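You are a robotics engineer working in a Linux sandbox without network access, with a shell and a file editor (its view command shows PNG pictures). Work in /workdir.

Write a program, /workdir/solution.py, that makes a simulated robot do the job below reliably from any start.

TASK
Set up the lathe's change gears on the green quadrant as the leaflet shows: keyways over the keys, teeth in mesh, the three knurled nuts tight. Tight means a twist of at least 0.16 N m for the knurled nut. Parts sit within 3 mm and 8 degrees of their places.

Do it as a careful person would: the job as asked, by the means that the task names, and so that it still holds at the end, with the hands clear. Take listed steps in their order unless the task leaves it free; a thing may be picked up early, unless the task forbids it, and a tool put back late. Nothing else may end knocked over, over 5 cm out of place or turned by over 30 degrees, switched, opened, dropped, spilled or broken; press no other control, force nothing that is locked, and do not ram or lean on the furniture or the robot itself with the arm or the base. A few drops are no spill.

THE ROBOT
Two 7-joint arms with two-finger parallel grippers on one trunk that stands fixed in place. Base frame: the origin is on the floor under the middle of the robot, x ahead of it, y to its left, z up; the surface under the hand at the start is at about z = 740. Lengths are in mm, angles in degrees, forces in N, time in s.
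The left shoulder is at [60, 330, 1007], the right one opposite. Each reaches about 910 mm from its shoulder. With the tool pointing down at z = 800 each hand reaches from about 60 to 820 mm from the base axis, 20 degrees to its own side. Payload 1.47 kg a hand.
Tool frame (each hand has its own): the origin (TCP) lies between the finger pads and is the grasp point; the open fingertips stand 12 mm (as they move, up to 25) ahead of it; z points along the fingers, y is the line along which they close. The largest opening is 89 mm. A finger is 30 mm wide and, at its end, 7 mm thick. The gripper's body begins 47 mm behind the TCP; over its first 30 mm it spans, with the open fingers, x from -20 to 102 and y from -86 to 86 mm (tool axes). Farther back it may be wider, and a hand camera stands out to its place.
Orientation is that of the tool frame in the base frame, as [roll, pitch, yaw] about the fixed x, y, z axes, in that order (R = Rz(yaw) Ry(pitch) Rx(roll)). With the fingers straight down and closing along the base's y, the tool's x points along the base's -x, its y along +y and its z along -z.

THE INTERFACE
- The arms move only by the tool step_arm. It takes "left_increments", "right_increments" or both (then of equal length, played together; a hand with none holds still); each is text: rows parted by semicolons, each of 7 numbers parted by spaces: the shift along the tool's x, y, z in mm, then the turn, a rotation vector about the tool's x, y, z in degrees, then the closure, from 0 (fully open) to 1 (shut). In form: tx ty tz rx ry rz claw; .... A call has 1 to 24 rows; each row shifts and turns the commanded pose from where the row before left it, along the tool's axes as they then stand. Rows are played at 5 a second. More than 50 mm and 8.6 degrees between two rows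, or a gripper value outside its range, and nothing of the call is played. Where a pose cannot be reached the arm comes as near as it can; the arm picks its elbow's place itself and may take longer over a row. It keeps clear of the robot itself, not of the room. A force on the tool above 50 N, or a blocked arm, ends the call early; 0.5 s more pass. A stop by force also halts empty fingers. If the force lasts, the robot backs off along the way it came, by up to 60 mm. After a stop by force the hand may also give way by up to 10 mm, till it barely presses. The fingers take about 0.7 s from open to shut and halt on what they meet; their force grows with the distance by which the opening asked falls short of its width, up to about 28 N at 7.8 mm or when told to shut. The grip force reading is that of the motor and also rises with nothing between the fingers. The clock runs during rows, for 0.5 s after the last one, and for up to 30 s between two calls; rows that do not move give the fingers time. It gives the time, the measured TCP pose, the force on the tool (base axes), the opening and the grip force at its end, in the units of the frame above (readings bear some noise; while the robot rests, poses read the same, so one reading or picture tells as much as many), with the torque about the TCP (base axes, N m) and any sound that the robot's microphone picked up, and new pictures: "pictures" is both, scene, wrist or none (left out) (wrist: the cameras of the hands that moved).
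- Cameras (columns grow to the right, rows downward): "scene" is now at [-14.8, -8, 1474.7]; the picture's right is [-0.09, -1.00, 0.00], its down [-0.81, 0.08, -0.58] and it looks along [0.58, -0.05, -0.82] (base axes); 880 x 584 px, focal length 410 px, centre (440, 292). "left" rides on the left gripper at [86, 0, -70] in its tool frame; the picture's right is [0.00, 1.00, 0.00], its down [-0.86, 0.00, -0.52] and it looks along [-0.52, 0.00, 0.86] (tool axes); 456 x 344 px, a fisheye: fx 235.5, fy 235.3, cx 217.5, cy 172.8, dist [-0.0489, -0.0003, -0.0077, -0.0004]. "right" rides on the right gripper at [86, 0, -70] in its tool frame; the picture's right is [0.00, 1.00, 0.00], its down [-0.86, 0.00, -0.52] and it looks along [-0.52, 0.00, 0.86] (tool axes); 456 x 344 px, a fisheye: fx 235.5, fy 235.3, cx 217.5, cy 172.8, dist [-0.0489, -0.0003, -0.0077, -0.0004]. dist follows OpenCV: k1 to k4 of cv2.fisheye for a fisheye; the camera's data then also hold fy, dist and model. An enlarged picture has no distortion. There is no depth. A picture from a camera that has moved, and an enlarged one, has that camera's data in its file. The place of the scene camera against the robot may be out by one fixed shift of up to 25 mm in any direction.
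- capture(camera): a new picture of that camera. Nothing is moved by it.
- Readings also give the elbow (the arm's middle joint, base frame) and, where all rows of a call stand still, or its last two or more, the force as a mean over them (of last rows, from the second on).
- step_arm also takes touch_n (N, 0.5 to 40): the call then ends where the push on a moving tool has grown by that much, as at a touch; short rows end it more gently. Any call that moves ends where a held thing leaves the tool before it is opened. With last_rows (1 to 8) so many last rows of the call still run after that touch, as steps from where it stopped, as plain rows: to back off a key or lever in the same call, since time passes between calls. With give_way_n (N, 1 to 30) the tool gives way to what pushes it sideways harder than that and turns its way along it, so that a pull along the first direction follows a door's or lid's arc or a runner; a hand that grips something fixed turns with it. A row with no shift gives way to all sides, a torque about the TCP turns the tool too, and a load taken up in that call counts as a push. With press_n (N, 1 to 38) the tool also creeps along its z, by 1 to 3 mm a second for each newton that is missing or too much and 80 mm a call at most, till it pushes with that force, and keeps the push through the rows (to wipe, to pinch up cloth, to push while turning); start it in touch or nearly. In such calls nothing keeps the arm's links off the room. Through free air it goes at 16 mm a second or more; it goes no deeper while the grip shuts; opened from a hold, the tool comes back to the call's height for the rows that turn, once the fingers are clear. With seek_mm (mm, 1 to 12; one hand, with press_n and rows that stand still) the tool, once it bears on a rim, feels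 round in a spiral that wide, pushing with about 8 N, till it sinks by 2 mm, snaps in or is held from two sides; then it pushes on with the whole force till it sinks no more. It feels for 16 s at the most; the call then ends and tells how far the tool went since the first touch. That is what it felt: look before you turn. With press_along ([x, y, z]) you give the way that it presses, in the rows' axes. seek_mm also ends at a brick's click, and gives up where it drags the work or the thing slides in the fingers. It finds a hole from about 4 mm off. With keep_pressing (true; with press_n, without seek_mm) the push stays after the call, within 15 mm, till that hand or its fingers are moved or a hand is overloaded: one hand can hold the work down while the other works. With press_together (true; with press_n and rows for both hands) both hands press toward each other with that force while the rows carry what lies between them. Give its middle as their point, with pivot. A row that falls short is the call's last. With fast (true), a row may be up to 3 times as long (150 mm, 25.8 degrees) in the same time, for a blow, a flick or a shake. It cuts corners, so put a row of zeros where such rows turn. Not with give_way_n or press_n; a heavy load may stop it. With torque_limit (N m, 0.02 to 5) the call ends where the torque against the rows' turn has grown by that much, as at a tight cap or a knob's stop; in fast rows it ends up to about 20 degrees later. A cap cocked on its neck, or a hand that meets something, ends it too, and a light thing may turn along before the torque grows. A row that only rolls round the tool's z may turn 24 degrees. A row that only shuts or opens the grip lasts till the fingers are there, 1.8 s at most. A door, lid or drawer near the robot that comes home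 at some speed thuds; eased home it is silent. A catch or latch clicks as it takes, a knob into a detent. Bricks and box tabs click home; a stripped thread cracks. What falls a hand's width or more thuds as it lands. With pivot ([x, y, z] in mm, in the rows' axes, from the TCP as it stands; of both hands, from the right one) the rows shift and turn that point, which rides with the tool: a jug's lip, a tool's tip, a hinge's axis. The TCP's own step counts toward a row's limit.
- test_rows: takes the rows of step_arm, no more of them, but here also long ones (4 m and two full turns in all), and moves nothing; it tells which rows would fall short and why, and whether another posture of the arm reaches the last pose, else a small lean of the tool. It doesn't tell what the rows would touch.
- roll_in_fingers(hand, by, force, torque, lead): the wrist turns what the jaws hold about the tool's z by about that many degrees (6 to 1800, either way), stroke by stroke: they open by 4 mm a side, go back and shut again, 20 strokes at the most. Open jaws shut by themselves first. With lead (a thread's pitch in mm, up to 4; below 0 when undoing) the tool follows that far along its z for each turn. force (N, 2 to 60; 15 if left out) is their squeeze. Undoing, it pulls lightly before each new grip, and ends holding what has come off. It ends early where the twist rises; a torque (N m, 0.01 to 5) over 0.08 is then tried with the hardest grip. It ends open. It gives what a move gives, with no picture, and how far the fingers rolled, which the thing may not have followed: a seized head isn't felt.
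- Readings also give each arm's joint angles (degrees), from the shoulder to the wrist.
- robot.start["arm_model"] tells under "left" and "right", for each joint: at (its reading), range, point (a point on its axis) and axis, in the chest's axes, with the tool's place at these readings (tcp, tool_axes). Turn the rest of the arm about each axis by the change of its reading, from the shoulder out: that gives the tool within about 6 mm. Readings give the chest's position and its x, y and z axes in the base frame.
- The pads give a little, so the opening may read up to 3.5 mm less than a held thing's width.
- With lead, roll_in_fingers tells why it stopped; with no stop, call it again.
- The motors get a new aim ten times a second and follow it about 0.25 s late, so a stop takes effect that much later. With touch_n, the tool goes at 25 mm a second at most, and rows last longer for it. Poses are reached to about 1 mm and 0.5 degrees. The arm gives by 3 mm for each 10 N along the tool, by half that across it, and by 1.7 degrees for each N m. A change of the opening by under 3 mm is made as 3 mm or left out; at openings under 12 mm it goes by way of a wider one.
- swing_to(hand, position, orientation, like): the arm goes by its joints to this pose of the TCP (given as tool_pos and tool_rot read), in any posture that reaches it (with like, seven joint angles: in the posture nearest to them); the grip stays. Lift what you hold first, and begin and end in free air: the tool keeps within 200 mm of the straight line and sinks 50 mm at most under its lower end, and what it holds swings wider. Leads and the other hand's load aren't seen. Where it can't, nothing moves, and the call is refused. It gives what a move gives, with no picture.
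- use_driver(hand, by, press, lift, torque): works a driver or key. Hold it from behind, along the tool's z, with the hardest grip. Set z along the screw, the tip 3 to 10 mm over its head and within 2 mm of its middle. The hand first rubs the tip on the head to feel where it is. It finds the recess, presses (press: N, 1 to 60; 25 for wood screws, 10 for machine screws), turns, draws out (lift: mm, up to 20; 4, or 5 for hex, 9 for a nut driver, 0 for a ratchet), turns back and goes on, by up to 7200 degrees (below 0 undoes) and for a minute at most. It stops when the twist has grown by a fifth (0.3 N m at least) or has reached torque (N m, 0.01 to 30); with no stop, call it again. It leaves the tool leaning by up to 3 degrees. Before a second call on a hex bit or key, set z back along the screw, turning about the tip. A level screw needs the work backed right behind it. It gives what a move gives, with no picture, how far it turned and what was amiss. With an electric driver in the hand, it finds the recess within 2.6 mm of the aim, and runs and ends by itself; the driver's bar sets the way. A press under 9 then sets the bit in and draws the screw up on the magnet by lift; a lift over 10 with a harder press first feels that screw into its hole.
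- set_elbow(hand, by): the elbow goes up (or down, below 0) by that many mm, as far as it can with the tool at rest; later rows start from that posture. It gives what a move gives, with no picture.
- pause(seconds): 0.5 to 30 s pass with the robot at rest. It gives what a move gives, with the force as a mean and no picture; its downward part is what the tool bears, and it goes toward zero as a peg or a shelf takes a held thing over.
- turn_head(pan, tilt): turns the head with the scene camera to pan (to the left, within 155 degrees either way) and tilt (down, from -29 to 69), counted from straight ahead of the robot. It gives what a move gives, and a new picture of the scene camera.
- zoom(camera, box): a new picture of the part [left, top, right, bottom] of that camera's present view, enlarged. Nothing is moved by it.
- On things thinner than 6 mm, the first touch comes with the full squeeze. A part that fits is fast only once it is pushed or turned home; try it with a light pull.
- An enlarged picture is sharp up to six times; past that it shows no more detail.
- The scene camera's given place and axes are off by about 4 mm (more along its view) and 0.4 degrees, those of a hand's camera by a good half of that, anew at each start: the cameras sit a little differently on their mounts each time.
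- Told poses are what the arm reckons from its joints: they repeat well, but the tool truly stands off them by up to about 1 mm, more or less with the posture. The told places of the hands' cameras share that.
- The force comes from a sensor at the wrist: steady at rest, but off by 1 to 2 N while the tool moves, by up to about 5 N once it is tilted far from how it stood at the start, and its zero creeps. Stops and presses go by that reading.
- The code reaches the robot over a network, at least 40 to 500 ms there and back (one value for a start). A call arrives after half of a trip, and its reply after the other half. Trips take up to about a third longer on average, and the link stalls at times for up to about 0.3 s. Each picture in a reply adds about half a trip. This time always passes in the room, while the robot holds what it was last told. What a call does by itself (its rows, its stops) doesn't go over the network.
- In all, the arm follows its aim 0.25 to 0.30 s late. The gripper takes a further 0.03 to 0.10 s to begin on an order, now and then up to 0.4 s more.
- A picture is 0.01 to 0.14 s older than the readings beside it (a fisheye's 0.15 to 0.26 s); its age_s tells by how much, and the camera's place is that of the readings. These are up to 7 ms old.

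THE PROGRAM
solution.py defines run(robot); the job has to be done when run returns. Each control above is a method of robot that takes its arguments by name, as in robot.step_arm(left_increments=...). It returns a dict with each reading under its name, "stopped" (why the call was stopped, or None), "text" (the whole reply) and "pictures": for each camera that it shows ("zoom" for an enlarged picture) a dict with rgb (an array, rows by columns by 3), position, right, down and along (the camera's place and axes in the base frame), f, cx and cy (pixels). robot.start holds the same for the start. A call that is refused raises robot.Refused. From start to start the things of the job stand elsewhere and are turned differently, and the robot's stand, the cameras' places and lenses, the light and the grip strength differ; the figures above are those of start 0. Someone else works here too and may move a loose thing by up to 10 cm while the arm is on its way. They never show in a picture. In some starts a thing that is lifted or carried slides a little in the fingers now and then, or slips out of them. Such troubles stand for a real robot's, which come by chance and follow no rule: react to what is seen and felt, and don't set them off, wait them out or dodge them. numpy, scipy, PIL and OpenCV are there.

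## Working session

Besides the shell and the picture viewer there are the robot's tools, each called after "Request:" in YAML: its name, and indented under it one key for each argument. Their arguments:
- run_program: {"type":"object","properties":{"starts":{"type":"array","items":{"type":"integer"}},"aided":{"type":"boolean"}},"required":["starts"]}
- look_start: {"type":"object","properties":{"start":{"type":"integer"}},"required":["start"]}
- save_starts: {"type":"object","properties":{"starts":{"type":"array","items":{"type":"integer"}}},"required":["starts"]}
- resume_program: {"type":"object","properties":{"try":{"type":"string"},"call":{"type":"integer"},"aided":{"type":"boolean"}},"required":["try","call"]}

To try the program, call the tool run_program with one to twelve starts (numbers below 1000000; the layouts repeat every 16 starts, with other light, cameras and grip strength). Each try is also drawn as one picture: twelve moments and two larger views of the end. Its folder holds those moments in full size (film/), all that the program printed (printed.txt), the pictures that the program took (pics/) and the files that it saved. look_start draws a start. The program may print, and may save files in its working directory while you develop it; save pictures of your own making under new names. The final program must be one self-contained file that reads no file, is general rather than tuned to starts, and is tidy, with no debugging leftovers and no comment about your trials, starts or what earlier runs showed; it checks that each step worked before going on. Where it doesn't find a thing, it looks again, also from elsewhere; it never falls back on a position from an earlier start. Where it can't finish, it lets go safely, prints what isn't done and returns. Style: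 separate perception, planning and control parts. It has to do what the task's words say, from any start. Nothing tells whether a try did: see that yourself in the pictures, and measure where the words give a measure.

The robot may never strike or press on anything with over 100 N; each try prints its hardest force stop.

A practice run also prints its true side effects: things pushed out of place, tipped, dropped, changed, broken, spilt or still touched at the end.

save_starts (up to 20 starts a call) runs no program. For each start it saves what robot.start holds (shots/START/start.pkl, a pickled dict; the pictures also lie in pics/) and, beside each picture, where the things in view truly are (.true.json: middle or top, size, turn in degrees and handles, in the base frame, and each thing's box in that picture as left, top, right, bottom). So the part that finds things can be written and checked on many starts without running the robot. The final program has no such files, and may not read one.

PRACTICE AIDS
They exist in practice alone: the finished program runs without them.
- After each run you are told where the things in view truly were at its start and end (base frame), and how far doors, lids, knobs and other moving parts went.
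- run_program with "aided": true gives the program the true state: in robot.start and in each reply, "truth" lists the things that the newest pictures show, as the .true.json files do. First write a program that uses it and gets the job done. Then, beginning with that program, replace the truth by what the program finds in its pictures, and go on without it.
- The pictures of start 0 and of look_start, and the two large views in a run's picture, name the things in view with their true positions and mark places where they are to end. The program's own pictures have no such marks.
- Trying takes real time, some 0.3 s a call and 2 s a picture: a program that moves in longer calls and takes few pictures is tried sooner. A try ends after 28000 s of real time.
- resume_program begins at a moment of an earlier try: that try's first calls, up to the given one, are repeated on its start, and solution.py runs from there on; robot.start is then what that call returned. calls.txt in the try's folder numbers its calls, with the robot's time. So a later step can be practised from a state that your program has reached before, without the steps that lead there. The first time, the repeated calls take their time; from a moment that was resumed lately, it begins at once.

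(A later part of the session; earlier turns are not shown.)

```bash
cd /workdir && cat src/f_bench.py src/g_close.py
```

```text
# ======================================================================================================
# Perception: the bench
# ======================================================================================================

MAP_CORNER, MAP_SIZE = np.array([120, -680]), (900, 1280)  # maps have a cell a millimetre, rows along x
MAP_CELLS = np.stack(np.indices(MAP_SIZE, np.float32), -1) + MAP_CORNER.astype(np.float32)
LEAST_SCORE, SURVEY_DOUBT = 0.2, 3.0


def cell(points):
    index = np.rint(np.asarray(points)[..., :2] - MAP_CORNER).astype(int)
    return np.clip(index[..., 0], 0, MAP_SIZE[0] - 1), np.clip(index[..., 1], 0, MAP_SIZE[1] - 1)


def raise_to(heights, points):
    """Raises the map under these points' hull to the highest of them."""
    outline = np.c_[cell(points)[::-1]].astype(np.int32)
    left, top, width, height = cv2.boundingRect(outline)
    patch = cv2.fillConvexPoly(np.zeros((height, width), np.float32), cv2.convexHull(outline - np.int32([left, top])),
                               float(points[:, 2].max()))
    window = heights[top:top + height, left:left + width]
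    np.maximum(window, patch, out=window)


def orthophoto(view, z):
    """The picture laid onto the map at height z, and which cells it shows."""
    pixels = view.project(np.dstack([MAP_CELLS, np.full(MAP_SIZE, z)]))
    return view.sample(pixels).astype(np.float32), view.inside(pixels)


def greenish(rgb):
    return (rgb[..., 1] > 1.06 * rgb[..., 0]) & (rgb[..., 1] > 0.97 * rgb[..., 2]) & (rgb[..., 1] > 30)


def opened(mask, size):
    return cv2.morphologyEx(mask.astype(np.uint8), cv2.MORPH_OPEN, np.ones((size, size), np.uint8))


def closed(mask, size):
    return cv2.morphologyEx(mask.astype(np.uint8), cv2.MORPH_CLOSE, np.ones((size, size), np.uint8))


def patches(mask, least, most=math.inf):
    """The mask's connected patches with an area in that range, largest first."""
    count, labels, stats, _ = cv2.connectedComponentsWithStats(mask.astype(np.uint8))
    areas = stats[:, cv2.CC_STAT_AREA]
    return [labels == k for k in sorted(range(1, count), key=lambda k: -areas[k]) if least < areas[k] < most]


def fit_board(view, guess):
    """The board's pose as that camera has it; its height shows the camera's error."""
    for start in (7, 3, 1):
        fit = refine(BOARD_SHAPE, guess, [view], (30, 30, 30, 0.2, 0.2, 5), start=start)
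        guess = fit.pose
    return fit


def find_board(view):
    """Finds the board by the green quadrant on it; None if the picture doesn't show it."""
    rgb, shown = orthophoto(view, QUADRANT_TOP - 5)
    fits = []
    for patch in patches(opened(closed(greenish(rgb) & shown, 3), 7), 4000, 16000):
        middle, sides, angle = cv2.minAreaRect(np.argwhere(patch).astype(np.float32))
        if 140 < max(sides) < 200:
            across = angle + (90 if sides[0] > sides[1] else 0)
            for heading in (across, across + 180):
                origin = np.r_[middle + MAP_CORNER, BOARD_TOP] - QUADRANT_MIDDLE[0] * level(heading)
                fits.append(fit_board(view, Pose(origin, turn(Z, heading))))
    best = max(fits, key=lambda fit: fit.quality, default=None)
    return best.pose if best and best.quality > 0.3 else None


class Bench:
    """What stands where on the table."""

    def __init__(self, board):
        self.place_board(board)
        self.done = []   # the steps whose parts are on their studs
        self.loose = []  # the other parts
        self.table = np.ones(MAP_SIZE, bool)
        self.leaflet = self.clutter = np.zeros(MAP_SIZE, np.float32)

    def place_board(self, board):
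        """A stud's pose is at its foot, and turns with the key of its bush."""
        self.board = board
        self.studs = [board @ Pose(np.r_[spot, QUADRANT_TOP - BOARD_TOP]) for spot in STUD_SPOTS]

    def place_stud(self, index, pose):
        """Notes where a stud was seen; the quadrant has play in its frame, and the others move with it."""
        self.studs = [stud.shifted(pose.p - self.studs[index].p) for stud in self.studs]
        self.studs[index] = pose

    def seat(self, step):
        return self.studs[step.stud].shifted((step.foot - QUADRANT_TOP) * Z)

    def stack(self, index):
        return stack_shape(tuple(step for step in self.done if step.stud == index))

    def stacks(self, but=None):
        return [(self.stack(k), stud) for k, stud in enumerate(self.studs) if k != but]

    def peg_under(self, point, within=8):
        """The board's spot of the gear peg at this place, or None."""
        spot = self.board.local(point)[:2]
        return next((np.r_[peg, 0] for peg in GEAR_PEGS if np.linalg.norm(spot - peg) < within), None)

    def floor(self, point):
        """The height of the surface that a part at this place stands on."""
        spot = self.board.local(point)[:2]
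        if self.peg_under(point) is not None:
            return PEG_SEAT
        if np.all(abs(spot - QUADRANT_MIDDLE) < QUADRANT_HALF):
            return QUADRANT_TOP
        return BOARD_TOP if np.all(abs(spot) < BOARD_HALF) else TABLE

    def floors(self, point, within):
        return sorted({self.floor(p) for p in [point, *rim(within / 2, 0, point), *rim(within, 0, point)]})

    def heights(self, without=None):
        """A map of the top of everything but one loose part."""
        heights = TABLE + np.maximum(self.leaflet, self.clutter)
        fixed = [rectangle(BOARD_HALF), rectangle(FRAME_HALF, 8, QUADRANT_MIDDLE),
                 rectangle(QUADRANT_HALF, QUADRANT_TOP - BOARD_TOP, QUADRANT_MIDDLE), rim(10, 19, WASHER_SPOT)]
        fixed += [rim(r, z, peg) for peg in GEAR_PEGS for r, z in ((10, PEG_SEAT - BOARD_TOP), (7, 11))]
        outlines = [self.board.apply(points) for points in fixed + [rim(4.5, 8, peg) for peg in SMALL_PEGS]]
        outlines += [stud.apply(rim(5, STUD_SHAPE.height)) for stud in self.studs]
        for part in self.loose + [Part(step.kind, self.seat(step)) for step in self.done]:
            outlines += part.outline() if part is not without else []
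        for points in outlines:
            raise_to(heights, points)
        return heights

    def balanced(self, view, z):
        """The orthophoto, with the light's colour taken out, and the cells that it shows."""
        rgb, shown = orthophoto(view, z)
        on_board = np.all(abs(self.board.local(np.dstack([MAP_CELLS, np.zeros(MAP_SIZE)]))[..., :2]) < BOARD_HALF, -1)
        wood = on_board & shown
        known, colour = (wood, WOOD_COLOUR) if wood.sum() > 15000 else (shown & greenish(rgb), TABLE_COLOUR)
        return rgb * (colour / np.median(rgb[known], 0) if known.any() else 1), shown

    def map_table(self, view):
        """Notes the table's outline, the leaflet and whatever else stands about."""
        rgb, shown = self.balanced(view, TABLE)
        green = opened(greenish(rgb) & shown, 9)
        known = np.r_[np.argwhere(patches(green, 0)[0]), np.c_[cell(self.board.apply(rectangle(BOARD_HALF)))]]
        outline = cv2.convexHull(known[:, ::-1].astype(np.int32))
        self.table = cv2.fillConvexPoly(np.zeros(MAP_SIZE, np.uint8), outline, 1) > 0
        spots = self.board.local(np.dstack([MAP_CELLS, np.zeros(MAP_SIZE)]))
        self.leaflet = leaflet_heights(WHITE_GEAR.coloured(rgb) & (spots[..., 0] < -BOARD_HALF[0]), spots)
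        other = self.table & (green == 0) & np.any(abs(spots[..., :2]) > np.add(BOARD_HALF, 22), -1)
        self.clutter = np.zeros(MAP_SIZE, np.float32)
        for patch in patches(opened(other & (ndimage.maximum_filter(self.leaflet, 15) == 0), 41), 3000):
            inward = cv2.distanceTransform(patch.astype(np.uint8), cv2.DIST_L2, 3)
            self.clutter = np.maximum(self.clutter, patch * np.minimum(10 + 1.3 * inward, 135))


def leaflet_heights(white, spots):
    """The leaflet as a ramp that rises from the near edge of the white patch behind the board."""
    for patch in patches(opened(closed(white, 5), 5), 8000)[:1]:
        back, side = -spots[patch][:, 0], np.rint(spots[patch][:, 1] / 5) * 5
        columns = np.unique(side)
        edge = np.array([back[side == column].min() for column in columns])
        near = edge < np.median(edge) + 30
        line = optimize.least_squares(lambda c: c[0] + c[1] * columns[near] - edge[near], [np.median(edge), 0],
                                      loss="cauchy").x
        behind = -spots[..., 0] - line[0] - line[1] * spots[..., 1]
        within = (spots[..., 1] > columns[near].min() - 15) & (spots[..., 1] < columns[near].max() + 15)
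        return (within * np.clip(LEAFLET_SLOPE * (behind + 2), 0, LEAFLET_HEIGHT)).astype(np.float32)
    return np.zeros(MAP_SIZE, np.float32)


def part_turns(kind, tilts, step):
    """The ways that a part can be turned at those tilts; a gear's teeth count, a key or keyway doesn't."""
    phases = np.arange(3) * 120 / kind.teeth if kind.teeth else [0]
    counts = [max(1, round(360 * math.sin(math.radians(tilt)) / step)) for tilt in tilts]
    return [turn(Z, 360 * k / n) @ turn(Y, tilt) @ turn(Z, phase)
            for tilt, n in zip(tilts, counts) for k in range(n) for phase in phases]


def edges_of(kind):
    """Which edges tell where a part is before the place of its key is known."""
    return "all" if kind.teeth else "round"


def resting_poses(kind, view, pixel, floors, turns):
    shape = kind.shape
    return [shape.centred(view.on_plane(pixel, z + shape.depth(rot)), rot) for z in floors for rot in turns]


def sight_part(kind, view, pixel, bench):
    """The best fit of a resting part near that pixel of a distant picture."""
    shape, turns, fits = kind.shape, part_turns(kind, kind.rests, 24), []
    near = view.around(view.on_plane(pixel, BOARD_TOP), shape.radius + 30)
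    for z in (PEG_SEAT, QUADRANT_TOP, BOARD_TOP, TABLE)[not kind.is_ring:]:
        if z in bench.floors(view.on_plane(pixel, z + shape.height / 2), 10):
            poses = resting_poses(kind, view, pixel, [z], turns)
            for pose in search(shape, poses, near, 8 + 0.3 * shape.radius, edges_of(kind), 3):
                fit = refine(shape, pose, [near], (4, 4, 0.1, 4, 4, 6), edges_of(kind))
                likely = 0.5 if bench.floor(fit.pose.apply(shape.middle)) != z else 1.3 if z == PEG_SEAT else 1.0
                fits.append((likely * fit.evidence, fit))
    return max(fits, key=lambda f: f[0], default=(0, None))[1]


def colour_share(kind, rgb, pose, view):
    """How much of the part's place in the balanced orthophoto has the part's colour."""
    middle = view.on_plane(view.project(pose.apply(kind.shape.middle)), BOARD_TOP)
    inner = 11 if kind.teeth else 3
    points = np.concatenate([rim(r, 0, middle) for r in np.linspace(inner, kind.width / 2 - 2, 4)])
    return kind.coloured(rgb[cell(points)]).mean()


def find_parts(view, bench, kinds):
    """The loose parts of those kinds that a picture of the bench shows, the surest first."""
    rgb, shown = bench.balanced(view, BOARD_TOP)
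    behind = cell(view.on_plane(view.project(np.dstack([MAP_CELLS, np.full(MAP_SIZE, BOARD_TOP)])), TABLE))
    free = bench.table & (bench.clutter < 30) & (ndimage.maximum_filter(bench.leaflet, 9) == 0)
    free &= ndimage.maximum_filter(bench.leaflet, 161) < 220
    searched = (shown & free[behind]).astype(np.float32)
    taken = [bench.board.apply(np.r_[WASHER_SPOT, 16])] + [stud.p + 26 * Z for stud in bench.studs]
    taken += [bench.seat(step).apply(step.kind.shape.middle) for step in bench.done]
    for point in taken:
        cv2.circle(searched, [int(v) for v in cell(view.on_plane(view.project(point), BOARD_TOP))[::-1]], 13, 0, -1)
    found = []
    for kind in kinds:
        share = cv2.GaussianBlur(kind.coloured(rgb) * searched, (0, 0), 0.55 * kind.shape.radius)
        peaks = np.argwhere((share == ndimage.maximum_filter(share, 21)) & (share > 0.12))
        for peak in sorted(peaks, key=lambda p: -share[tuple(p)])[:20]:
            fit = sight_part(kind, view, view.project(np.r_[peak + MAP_CORNER, BOARD_TOP]), bench)
            if fit and bench.leaflet[cell(fit.pose.p)] < 15:
                score = fit.quality * min(1.0, 0.3 + 1.4 * colour_share(kind, rgb, fit.pose, view))
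                found.append(Part(kind, fit.pose, score, SURVEY_DOUBT))
    parts = []
    for part in sorted(found, key=lambda p: -p.score):
        apart = [np.linalg.norm((part.middle - p.middle)[:2]) > 0.7 * (part.kind.shape.radius + p.kind.shape.radius)
                 for p in parts]
        if all(apart) and part.score > LEAST_SCORE:
            parts.append(part)
    return parts


# ======================================================================================================
# Perception: close views with a hand's camera
# ======================================================================================================

LEAST_QUALITY = 0.33


def fit_in_stereo(kind, views, poses, reach, others=(), keep=3):
    """Seeks the poses in each view, slides them along its ray to match the others, and gives the best fit."""
    shape, which, fits = kind.shape, edges_of(kind), []
    for view in views:
        for pose in search(shape, poses(view), view, reach, which, keep):
            pose = refine(shape, pose, [view], (4, 4, 4, 10, 10, 6), which, others).pose
            ray = pose.apply(shape.middle) - view.camera.p
            rest = [other for other in views if other is not view]
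            pose = max((pose.shifted(ray * rise / ray[2]) for rise in np.arange(-14, 14.1, 1.0)),
                       key=lambda p: assess(shape, p, rest, which, others, 0.45).evidence)
            fits.append(refine(shape, pose, views, which=which, others=others))
    return max(fits, key=lambda fit: fit.evidence, default=None)


def with_key(kind, pose, views, others=()):
    """The pose, turned about its axis to where the key or keyway is."""
    if kind is NUT:
        return pose
    poses = [Pose(pose.p, pose.R @ turn(Z, angle)) for angle in np.arange(0, 360, 360 / (kind.teeth or 120))]
    pose = max(poses, key=lambda p: assess(kind.key, p, views, others=others, tolerance=0.3).quality)
    return refine(kind.shape, pose, views, (1, 1, 1, 2, 2, 4), others=others, start=0.4).pose


def shows_colour(kind, pose, views):
    """Tells brass and red plastic from steel, in any light."""
    shape = kind.shape
    points = pose.apply(np.concatenate([rim(kind.width / 2 - 1.5, z) for z in (shape.height / 2, shape.height)]))
    red, _, blue = np.median(np.concatenate([v.sample(v.project(points)[None])[0] for v in views]), 0) + 1.0
    return kind not in (BUSH, COLLAR) or red > 1.7 * blue


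def inspect(kind, views, place, floors, reach=26, others=()):
    """The part of that kind which two close views show near the place, or None."""
    best = None
    for tilts in ((0,), sorted({*kind.rests, 18, 36})):
        turns = part_turns(kind, tilts, 15)
        fit = fit_in_stereo(kind, views, lambda v: resting_poses(kind, v, v.project(place), floors, turns), reach,
                            others, 2 + len(tilts))
        best = fit if fit and (not best or fit.evidence > best.evidence) else best
        if best and best.quality > 0.45 and best.pose.tilt < 6:
            break
    if not best or best.quality < LEAST_QUALITY or not shows_colour(kind, best.pose, views):
        return None
    pose = best.pose
    if kind.is_ring and pose.tilt > 90:
        pose = pose.turned(turn(pose.R[:, 0], 180), pose.apply(kind.shape.middle))
    return Part(kind, with_key(kind, pose, views, others), best.quality)


def fit_held(held, view):
    """Where the part sits in the fingers now; part and view are in the tool's frame."""
    shape, middle, fits = held.kind.shape, held.middle, []
    starts = [held.pose.turned(turn(Y, angle), middle).shifted(slid * Z) for angle in (0, -7, 7) for slid in (0, 2.5, 5)]
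    for rank, pose in enumerate(starts + search(shape, starts[::3], view, 9, keep=2)):
        fit = refine(shape, pose, [view], (0.7, 0.4, 1.2, 0.4, 3, 3))
        fits.append((fit.evidence * (0.93 if rank else 1.0), fit))
    return max(fits, key=lambda f: f[0])[1]


def fit_stack(shape, pose, views, others, reach=5):
    """Where a stud with what is on it stands, and how its key is turned."""
    fits = [refine(shape, p, views, (3, 3, 0.02, 0.02, 0.02, 3), others=others, start=0.6)
            for p in [pose] + search(shape, [pose], views[0], reach, grain=0.35)]
    return max(fits, key=lambda fit: fit.evidence)


def fit_landmark(gear_part, view, reach):
    """A gear on its peg, as one view of a camera with unknown errors has it."""
    kind, pose = gear_part.kind, gear_part.pose
    poses = [Pose(pose.p + rise * Z, pose.R @ rot) for rot in part_turns(kind, (0,), 15) for rise in (-4, 0, 4)]
    fits = [refine(kind.shape, p, [view], (6, 6, 6, 1, 1, 4)) for p in search(kind.shape, poses, view, reach, "all", 3)]
    return max(fits, key=lambda fit: fit.evidence, default=Fit(pose, 0.0, 0.0))


def fit_camera(kind, sightings):
    """How a hand's camera sits off its told place, and where the gear is; sightings: views and fitted poses."""
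    first, marks = sightings[0][1], rim(kind.teeth, kind.shape.height)
    pitch = 360 / kind.teeth
    seen = [view.project((pose @ Pose(np.zeros(3), turn(Z, pitch * round((first.heading - pose.heading) / pitch))))
                         .apply(marks)) for view, pose in sightings]

    def unpack(x):
        return Pose(x[:3], turn_by(x[3:6])), Pose(np.r_[first.p[:2] + x[6:8], PEG_SEAT], turn(Z, first.heading + x[8]))

    def misses(x):
        error, landmark = unpack(x)
        views = [View(v.rgb, v.camera @ error, v.f, v.centre) for v, _ in sightings]
        off = [(v.project(landmark.apply(marks)) - pixels) / v.scale(landmark.p) for v, pixels in zip(views, seen)]
        return np.r_[np.ravel(off) / 0.5, x[:3] / 3, x[3:6] / 0.25]

    return unpack(optimize.least_squares(misses, np.zeros(9), loss="soft_l1").x)


def board_through(spots, places, heading):
    """The board's pose that puts these spots of it at those places; one place leaves the heading as it is."""
    spots, places = np.array(spots), np.array(places)
    if np.linalg.norm(spots[-1] - spots[0]) > 150:
        heading = bearing(places[-1] - places[0]) - bearing(spots[-1] - spots[0])
    rot = turn(Z, heading)
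    return Pose(np.r_[(places.mean(0) - rot @ spots.mean(0))[:2], BOARD_TOP], rot)
```

```bash
cd /workdir && cat src/h_chain.py src/i_room.py src/j_grasp.py
```

```text
# ======================================================================================================
# Planning: what the arms reach
# ======================================================================================================

def pointing_down(heading, lean=0.0):
    """The tool's axes with the camera toward that bearing; a lean above 0 raises the camera."""
    return turn(Z, heading) @ np.diag([1.0, -1.0, -1.0]) @ turn(Y, lean)


class Chain:
    """An arm's joints, with the elbow kept above the line from shoulder to wrist."""
    WRIST = 247.0
    FREE = [0, 1, 3, 4, 5, 6]

    def __init__(self, start, side):
        model = start["arm_model"][side]
        chest = Pose(np.array(start["chest position"]), Rotation.from_matrix(np.array(start["chest axes"]).T).as_matrix())
        self.at, self.range = np.array(model["at"]), np.array(model["range"])
        self.points, self.axes = chest.apply(model["point"]), unit(np.array(model["axis"]) @ chest.R.T)
        self.tool = chest @ Pose(np.array(model["tcp"]), Rotation.from_matrix(np.array(model["tool_axes"]).T).as_matrix())
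        self.roll = math.copysign(1, self.axes[6] @ self.tool.axis)  # the last joint's sense about the tool's z

    def forward(self, joints):
        """The tool's pose, and each joint's point and axis."""
        rot, shift, points, axes = np.eye(3), np.zeros(3), [], []
        for point, axis, angle in zip(self.points, self.axes, joints - self.at):
            points.append(rot @ point + shift)
            axes.append(rot @ axis)
            step = turn(axis, angle)
            shift, rot = shift + rot @ (point - step @ point), rot @ step
        return Pose(shift, rot) @ self.tool, np.array(points), np.array(axes)

    def solve(self, pose, near=None):
        """The joint angles for this pose, or None."""
        if near is None:
            out = pose.p - self.WRIST * pose.axis - self.points[0]
            joints = np.array([bearing(out) * self.axes[0, 2], 10, 0, 100, 0, 70, 0])
            tool, _, axes = self.forward(joints)
            joints[6] = bearing([tool.R[:, 0] @ pose.R[:, 0], np.cross(tool.R[:, 0], pose.R[:, 0]) @ axes[6]])
        else:
            joints = np.array(near, float)
        for _ in range(30):
            tool, points, axes = self.forward(joints)
            miss = np.r_[pose.p - tool.p, 200 * np.radians(turn_vector(pose.R @ tool.R.T))]
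            if np.linalg.norm(miss) < 0.5:
                if near is None:
                    joints[6] = wrap(joints[6])
                return joints
            slopes = np.r_[np.cross(axes, tool.p - points).T, 200 * axes.T][:, self.FREE]
            step = np.degrees(np.linalg.solve(slopes.T @ slopes + 25 * np.eye(6), slopes.T @ miss))
            joints[self.FREE] += step / max(1, abs(step).max() / 20)
        return None

    def allows(self, joints):
        """Whether the joints are clear of their stops, of the stretched elbow and of the straight wrist."""
        return (joints is not None and np.all(abs(joints - self.range.mean(1)) < np.ptp(self.range, axis=1) / 2 - 5)
                and joints[3] > 33 and joints[5] > 15 and abs(joints[4]) < 110)

    def reaches(self, pose, lift=0.0):
        """Whether the arm reaches the pose, and can lift the tool from there by so much."""
        joints = self.solve(pose)
        return self.allows(joints) and self.allows(self.solve(pose.shifted(lift * Z), joints))

    def follow(self, poses, joints):
        """The joint angles at the end of a path, or None where the arm can't keep to it."""
        for pose in poses:
            joints = self.solve(pose, joints)
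            if not self.allows(joints):
                return None
        return joints


# ======================================================================================================
# Planning: the room that a hand takes, and its routes
# ======================================================================================================

def box_points(step, x, y, z):
    """Points on a box's two x faces and on its face toward the fingertips, and the same mirrored in y."""
    ticks = [np.linspace(low, high, math.ceil((high - low) / step) + 1) for low, high in (x, y, z)]
    points = np.stack(np.meshgrid(*ticks), -1).reshape(-1, 3)
    points = points[np.isin(points[:, 0], x) | (points[:, 2] == z[1])]
    return np.r_[points, points * [1, -1, 1]]


@lru_cache(None)
def hand_points(narrow, wide):
    """Points on what the hand sweeps between two openings: on its fingers, and on the rest of it."""
    tip, inner, outer = fingertip(narrow), narrow / 2, wide / 2
    fingers = [box_points(2.5, (-FINGER_HALF_WIDTH, FINGER_HALF_WIDTH), (inner, outer + 7), (tip - 40, tip)),
               box_points(2.5, (-9, 9), (inner + 7, outer + 14.5), (tip - 45, tip - 8.5))]
    body = [((-14, 14), (inner, outer + 17), (-50, tip - 42)), ((-7, 7), (outer + 17, outer + 43), (-80, tip - 55)),
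            ((-21, 21), (0, 53), (-70, -47)), ((-30, 30), (0, 54), (-115, -70)), ((-40, 40), (0, 55), (-240, -115)),
            ((70, 105), (0, 14), (-105, -63)), ((-58, -32), (0, 16), (-124, -82))]
    return np.concatenate(fingers), np.concatenate([box_points(11, *box) for box in body])


class Room:
    """The free space over a map of heights."""

    def __init__(self, heights):
        self.maps = {0: heights}

    def rise(self, points, margin):
        """How far the points have to rise to be over everything within the margin of them."""
        if margin not in self.maps:
            disc = cv2.getStructuringElement(cv2.MORPH_ELLIPSE, (2 * margin + 1,) * 2)
            self.maps[margin] = cv2.dilate(self.maps[0], disc)
        return float((self.maps[margin][cell(points)] - points[:, 2]).max())

    def fits(self, pose, hand, margin):
        """Whether the hand has room at that pose, and so on its way straight down to it."""
        fingers, body = hand
        return self.rise(pose.apply(fingers), margin) < -1.4 and self.rise(pose.apply(body), 8) < -4

    def travel_height(self, pose, points, margin=12):
        """The lowest height of the tool at which those points of it pass over everything, seen or not."""
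        points = pose.apply(points)
        return pose.p[2] + max(self.rise(points, margin), BOARD_TOP + BUSH_SHAPE.height - points[:, 2].min()) + 9


def carried_points(opening, held=None):
    fingers, body = hand_points(round(opening), round(opening))
    return np.concatenate([fingers[::5], body] + (held.outline() if held else []))


def blend(a, b, swing):
    """Poses from a to b, over which the heading changes by swing."""
    count = math.ceil(max(np.linalg.norm((b.p - a.p)[:2]) / 28, (abs(swing) + angle_between(a.axis, b.axis)) / 7.5, 1))
    return [Pose(a.p + s * (b.p - a.p),
                 turn_onto(-Z, unit(a.axis + s * (b.axis - a.axis))) @ pointing_down(a.heading + s * swing))
            for s in np.arange(1, count + 1) / count]


def plan_route(chain, joints, room, start, goal, points):
    """Poses that lead up from the start, over to the goal and down to it; None if there are none."""
    swing = wrap(goal.heading - start.heading)
    end = chain.solve(goal)
    if end is not None and abs(joints[6] - chain.roll * swing - end[6]) > 180:
        swing -= math.copysign(360, swing)
    routes = []
    for back in (0, 70, 140, 210):
        near = min(start.p[0], goal.p[0]) + 40 - back if back else math.inf
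        first, last = (pose.shifted(min(0, near - pose.p[0]) * X) for pose in (start, goal))
        path = [start] + blend(start, first, 0) + blend(first, last, swing) + blend(last, goal, 0)
        needed = ndimage.maximum_filter1d([room.travel_height(pose, points) for pose in path], 5)
        heights = np.minimum(np.maximum.accumulate(needed), np.maximum.accumulate(needed[::-1])[::-1])
        path = [start] + [pose.shifted(max(0, z - pose.p[2]) * Z) for pose, z in zip(path, heights)] + [goal]
        routes.append((heights.max() + 0.3 * back, path))
    return next((path for _, path in sorted(routes, key=lambda r: r[0]) if chain.follow(path, joints) is not None), None)


def plan_looks(chain, room, point, spots, heading=180.0, margin=12):
    """Poses with the same axes from which the camera sees the point; spots: the point's places in the tool's frame."""
    points = carried_points(FULL_OPENING)
    options = itertools.product(range(-180, 180, 20), (0, -12, -24, 15, 30, 45, 58), (0, -30), (0, 30, 60))
    for swing, lean, nearer, higher in sorted(options, key=lambda o: abs(o[0]) / 4 + abs(o[1]) - o[2] / 4 + o[3] / 2):
        rot = pointing_down(heading + swing, lean)
        poses = [Pose(point - rot @ (np.array(spot) + [nearer, 0, higher]), rot) for spot in spots]
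        if all(room.travel_height(pose, points, margin) <= pose.p[2] for pose in poses) and all(map(chain.reaches, poses)):
            return poses
    return None


# ======================================================================================================
# Planning: grasps, and where they lead
# ======================================================================================================

FITS = ((4.5, 4, 0), (3.5, 2, 7), (2.5, 1, 15))  # the fingers' gap at each side, their margin, and the cost of so little
LEANS = range(-30, 67, 3)
ENTRY_FOOT = {BUSH: 768.0, NUT: 798.0}           # how far down the fingers bring a part
RING_ENTRY_FOOT = 787.0
FLANGE_WIDTH, FLANGE_BAND, FLANGE_COST = 22.0, (0, 3), 40
LIFT = 75.0                                      # the reach that an arm needs over a grasp
FIRST_TURN = 110.0                               # how far a nut is turned before the fingers first let go of it


@dataclass
class Grasp:
    pose: Pose    # of the tool
    held: Part    # in the tool's frame
    width: float  # of what the pads take
    gap: float
    margin: int

    @classmethod
    def of(cls, part, rot, middle, *fit):
        """The grasp with these tool axes that has the part's middle at that place of the tool."""
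        held = Part(part.kind, part.kind.shape.centred(middle, rot.T @ part.pose.R))
        return cls(Pose(part.middle - rot @ middle, rot), held, *fit)

    @property
    def opening(self):
        return self.width + 2 * self.gap

    @property
    def hand(self):
        return hand_points(self.width, self.opening)


def holds(part, rot, across, deep, width, band):
    """Of these places of the part's middle between the fingers, those where the pads take the band; and their costs."""
    shape, in_tool = part.kind.shape, rot.T @ part.pose.R
    line = np.outer(np.arange(band[0] + 0.25, band[1], 0.5) - shape.height / 2, in_tool[:, 2])
    wider = np.linalg.norm(shape.points[:, :2], axis=1) > width / 2 + 1
    proud = (shape.points[wider & (shape.round | part.upright)] - shape.middle) @ in_tool.T
    proud = proud[abs(proud[:, 1]) > width / 2 - 0.3]
    x, depth = (v.reshape(-1, 1) for v in np.meshgrid(across, deep))
    contact = 0.5 * ((abs(line[:, 0] + x) < FINGER_HALF_WIDTH - 2) & (line[:, 2] < depth - 1.5)).sum(1)
    fouled = ((abs(proud[:, 0] + x) < FINGER_HALF_WIDTH + 1.5) & (proud[:, 2] < depth + 1.5)).any(1)
    good = (contact >= min(5, band[1] - band[0])) & ~fouled
    middle = line.mean(0)
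    costs = 1.5 * np.maximum(13 - contact, 0) + 0.7 * abs(x[:, 0] + middle[0]) + 0.1 * depth[:, 0]
    costs += 2 * np.maximum(middle[2] + 4 - depth[:, 0], 0) * (len(line) < 10)
    return np.c_[x, 0 * x, fingertip(width) - depth][good], costs[good]


def straightened(part):
    """An upright part with the error in its tilt taken out."""
    if not part.upright:
        return part
    return Part(part.kind, part.kind.shape.centred(part.middle, turn(Z, part.pose.heading)))


def plan_mount(chain, room, part, seat, across=(0, -2, 2, -4, 4, -6, 6)):
    """A grasp of an upright part that can bring it to the seat, and the seat's pose for it; None if there is none."""
    part, kind, options = straightened(part), part.kind, []
    for swing in range(0, 360, 10):
        rot = pointing_down(part.pose.heading + swing if kind is not NUT else swing)
        facing = abs(wrap(swing)) / 12 if kind is BUSH else abs(wrap(swing + 90, 180)) / 12 if kind.is_ring else 0
        if chain.reaches(Pose(part.middle + 20 * Z, rot), LIFT):
            middles, costs = holds(part, rot, across, np.arange(-4, 7.1, 1.0), kind.width, kind.band)
            options += [(cost + facing + extra, rot, middle, kind.width, gap, margin)
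                        for middle, cost in zip(middles, costs) for gap, margin, extra in FITS]
    refused = set()
    for _, *option in sorted(options, key=lambda o: o[0]):
        grasp = Grasp.of(part, *option)
        if round(grasp.pose.heading) not in refused and room.fits(grasp.pose, grasp.hand, grasp.margin):
            entries = entry_seats(chain, grasp.held, seat)
            for entry in entries:
                if room.fits(entry @ grasp.held.pose.inverse(), grasp.hand, min(grasp.margin, 2)):
                    return grasp, entry
            refused |= set() if entries else {round(grasp.pose.heading)}
    return None


def entry_seats(chain, held, seat):
    """The poses that the held part may take at the seat, of those that the arm reaches."""
    def tool(pose):
        return pose @ held.pose.inverse()

    if held.kind is not NUT:
        return [seat] if all(chain.reaches(pose) for pose in (tool(seat), sight_pose(tool(seat), held))) else []
    seats = [Pose(seat.p, pointing_down(heading) @ held.pose.R) for heading in (180, 150, 120, 90, 270, 300, 330, 0, 60)]
    return [s for s in seats if chain.reaches(sight_pose(tool(s), held)) and chain.reaches(tool(s))
            and chain.roll * chain.solve(tool(s))[6] + FIRST_TURN < 165]


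def sight_pose(tool, held):
    """A pose beside and over the studs from which the camera sees the stud past the held part."""
    return tool.shifted(-45 * level(tool.heading) + (STUD_TOP + 14 - (tool @ held.pose).p[2]) * Z)


def turn_cost(part, tilt, staged):
    """The cost of letting the part go at that tilt; None where that gains nothing."""
    if tilt < 24:
        return 0.8 * tilt if not (part.upright and staged) else None
    if part.pose.tilt > 135 and 70 < tilt < 106:
        return 100 + abs(tilt - 88)
    return 200 if abs(tilt - part.pose.tilt) < 2 and not staged else None


@lru_cache(None)
def hand_depth(width, lean):
    """How far the leaning hand reaches below its origin, with the margins that it needs."""
    fingers, body = (-(points @ pointing_down(0, lean)[2]).min() for points in hand_points(width, width + 9))
    return max(fingers + 1.5, body + 4.5)


def release_heights(shape, in_tool, middles, width, lean):
    """The tool's heights at which a part so held is let go over the table, and how far it then falls."""
    rot = pointing_down(0, lean)
    touching = shape.depth(rot @ in_tool) - middles @ rot[2]
    heights = np.maximum(touching, hand_depth(width, lean))
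    return TABLE + heights, heights - touching


def shift_options(part, rot, width, band, staged):
    """The ways of holding the part with these tool axes, each with its cost and the best lean to set it down at."""
    in_tool = rot.T @ part.pose.R
    across, deep = (range(-12, 13, 3), range(-4, 12, 2)) if part.upright else (range(-20, 21, 2), range(-4, 16))
    middles, costs = holds(part, rot, across, deep, width, band)
    ends = np.full((len(LEANS), len(middles)), np.inf)
    for row, lean in zip(ends, LEANS):
        cost = turn_cost(part, angle_between(pointing_down(0, lean) @ in_tool[:, 2], Z), staged)
        if cost is not None and (width == part.kind.width or cost >= 100):
            falls = release_heights(part.kind.shape, in_tool, middles, width, lean)[1]
            row[falls < 2.5] = (costs + cost + 4 * falls + lean_cost(lean))[falls < 2.5]
    return [(column.min(), middle, LEANS[column.argmin()]) for middle, column in zip(middles, ends.T)
            if column.min() < np.inf]


def lean_cost(lean):
    return abs(lean) / 8 + max(0, lean - 57, -24 - lean)


def plan_shift(chain, room, part, spots, staged):
    """A grasp, and a pose that sets the part down at a free spot, as nearly upright as can be; None if there is none."""
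    part, options, toward = straightened(part), [], bearing(part.pose.axis)
    grips = [(part.kind.width, part.kind.band, 0)] + [(FLANGE_WIDTH, FLANGE_BAND, FLANGE_COST)] * (part.kind is BUSH)
    if abs(part.pose.tilt - 90) > 84:
        turns = itertools.product(range(0, 360, 15), LEANS[::2] if part.upright else LEANS)
    else:
        turns = itertools.product((toward, toward + 180), LEANS)
    for heading, lean in turns:
        rot = pointing_down(heading, lean)
        if chain.reaches(Pose(part.middle - 17 * rot[:, 2], rot), LIFT):
            options += [(cost + lean_cost(lean) + grip_cost + extra, end, rot, middle, width, gap, margin)
                        for width, band, grip_cost in grips
                        for cost, middle, end in shift_options(part, rot, width, band, staged)
                        for gap, margin, extra in FITS]
    for _, end, *option in sorted(options, key=lambda o: o[0]):
        grasp = Grasp.of(part, *option)
        put = room.fits(grasp.pose, grasp.hand, grasp.margin) and plan_put_down(chain, room, grasp, spots, end)
        if put:
            return grasp, put
    return None


def plan_put_down(chain, room, grasp, spots, lean):
    """The tool's pose that sets the held part down at the first free spot that it can reach with that lean."""
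    held = grasp.held
    height = release_heights(held.kind.shape, held.pose.R, held.middle, grasp.width, lean)[0]
    for spot, swing in itertools.product(spots, sorted(range(-180, 180, 20), key=abs)):
        rot = pointing_down(grasp.pose.heading + swing, lean)
        pose = Pose(np.r_[(spot - rot @ held.middle)[:2], height], rot)
        wrist = pose.p - Chain.WRIST * pose.axis
        own_side = (wrist[1] - spot[1]) * chain.points[0][1] > -40 * abs(chain.points[0][1])
        if own_side and wrist[0] > 200 and room.fits(pose, grasp.hand, 4) and chain.reaches(pose, LIFT):
            return pose
    return None


def free_spots(bench, room, near):
    """Free places on the table in front of the board, the nearest first."""
    spots = [np.array([bench.board.p[0] - back, y, TABLE]) for back in (195, 240, 285) for y in (-105, -35, 35, 105)]
    spots = [spot for spot in spots if bench.table[cell(rim(60, 0, spot))].all() and room.rise(spot[None], 60) < 1]
    return sorted(spots, key=lambda spot: np.linalg.norm(spot - near))


def choose_side(chains, place, stud):
    """The arm that reaches both the place and the stud with the tool straight down; else the one nearer to the place."""
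    def distance(side, point):
        return np.linalg.norm((point - chains[side].points[0])[:2])

    def reaches(side, point):
        away = bearing(point - chains[side].points[0])
        return chains[side].reaches(Pose(point + 20 * Z, pointing_down(away)), LIFT)

    both = [side for side in chains if reaches(side, place) and reaches(side, stud)]
    return min(both or chains, key=lambda side: max(distance(side, place), distance(side, stud) if both else 0))


def wanted_heading(bench, step):
    """Where the part's key has to point: as the leaflet draws it, and in mesh with the gear beside it."""
    drawn = [bench.board.heading + angle for angle in DRAWN_KEYS]
    mate = next((s for s in bench.done if s.kind.teeth and s.foot == step.foot and s.stud == step.stud - 1), None)
    if not (mate and step.kind.teeth):
        return drawn[step.stud]
    off = wrap(bench.studs[mate.stud].heading - drawn[mate.stud])
    return drawn[step.stud] - wrap(off, 360 / mate.kind.teeth) * mate.kind.teeth / step.kind.teeth
```

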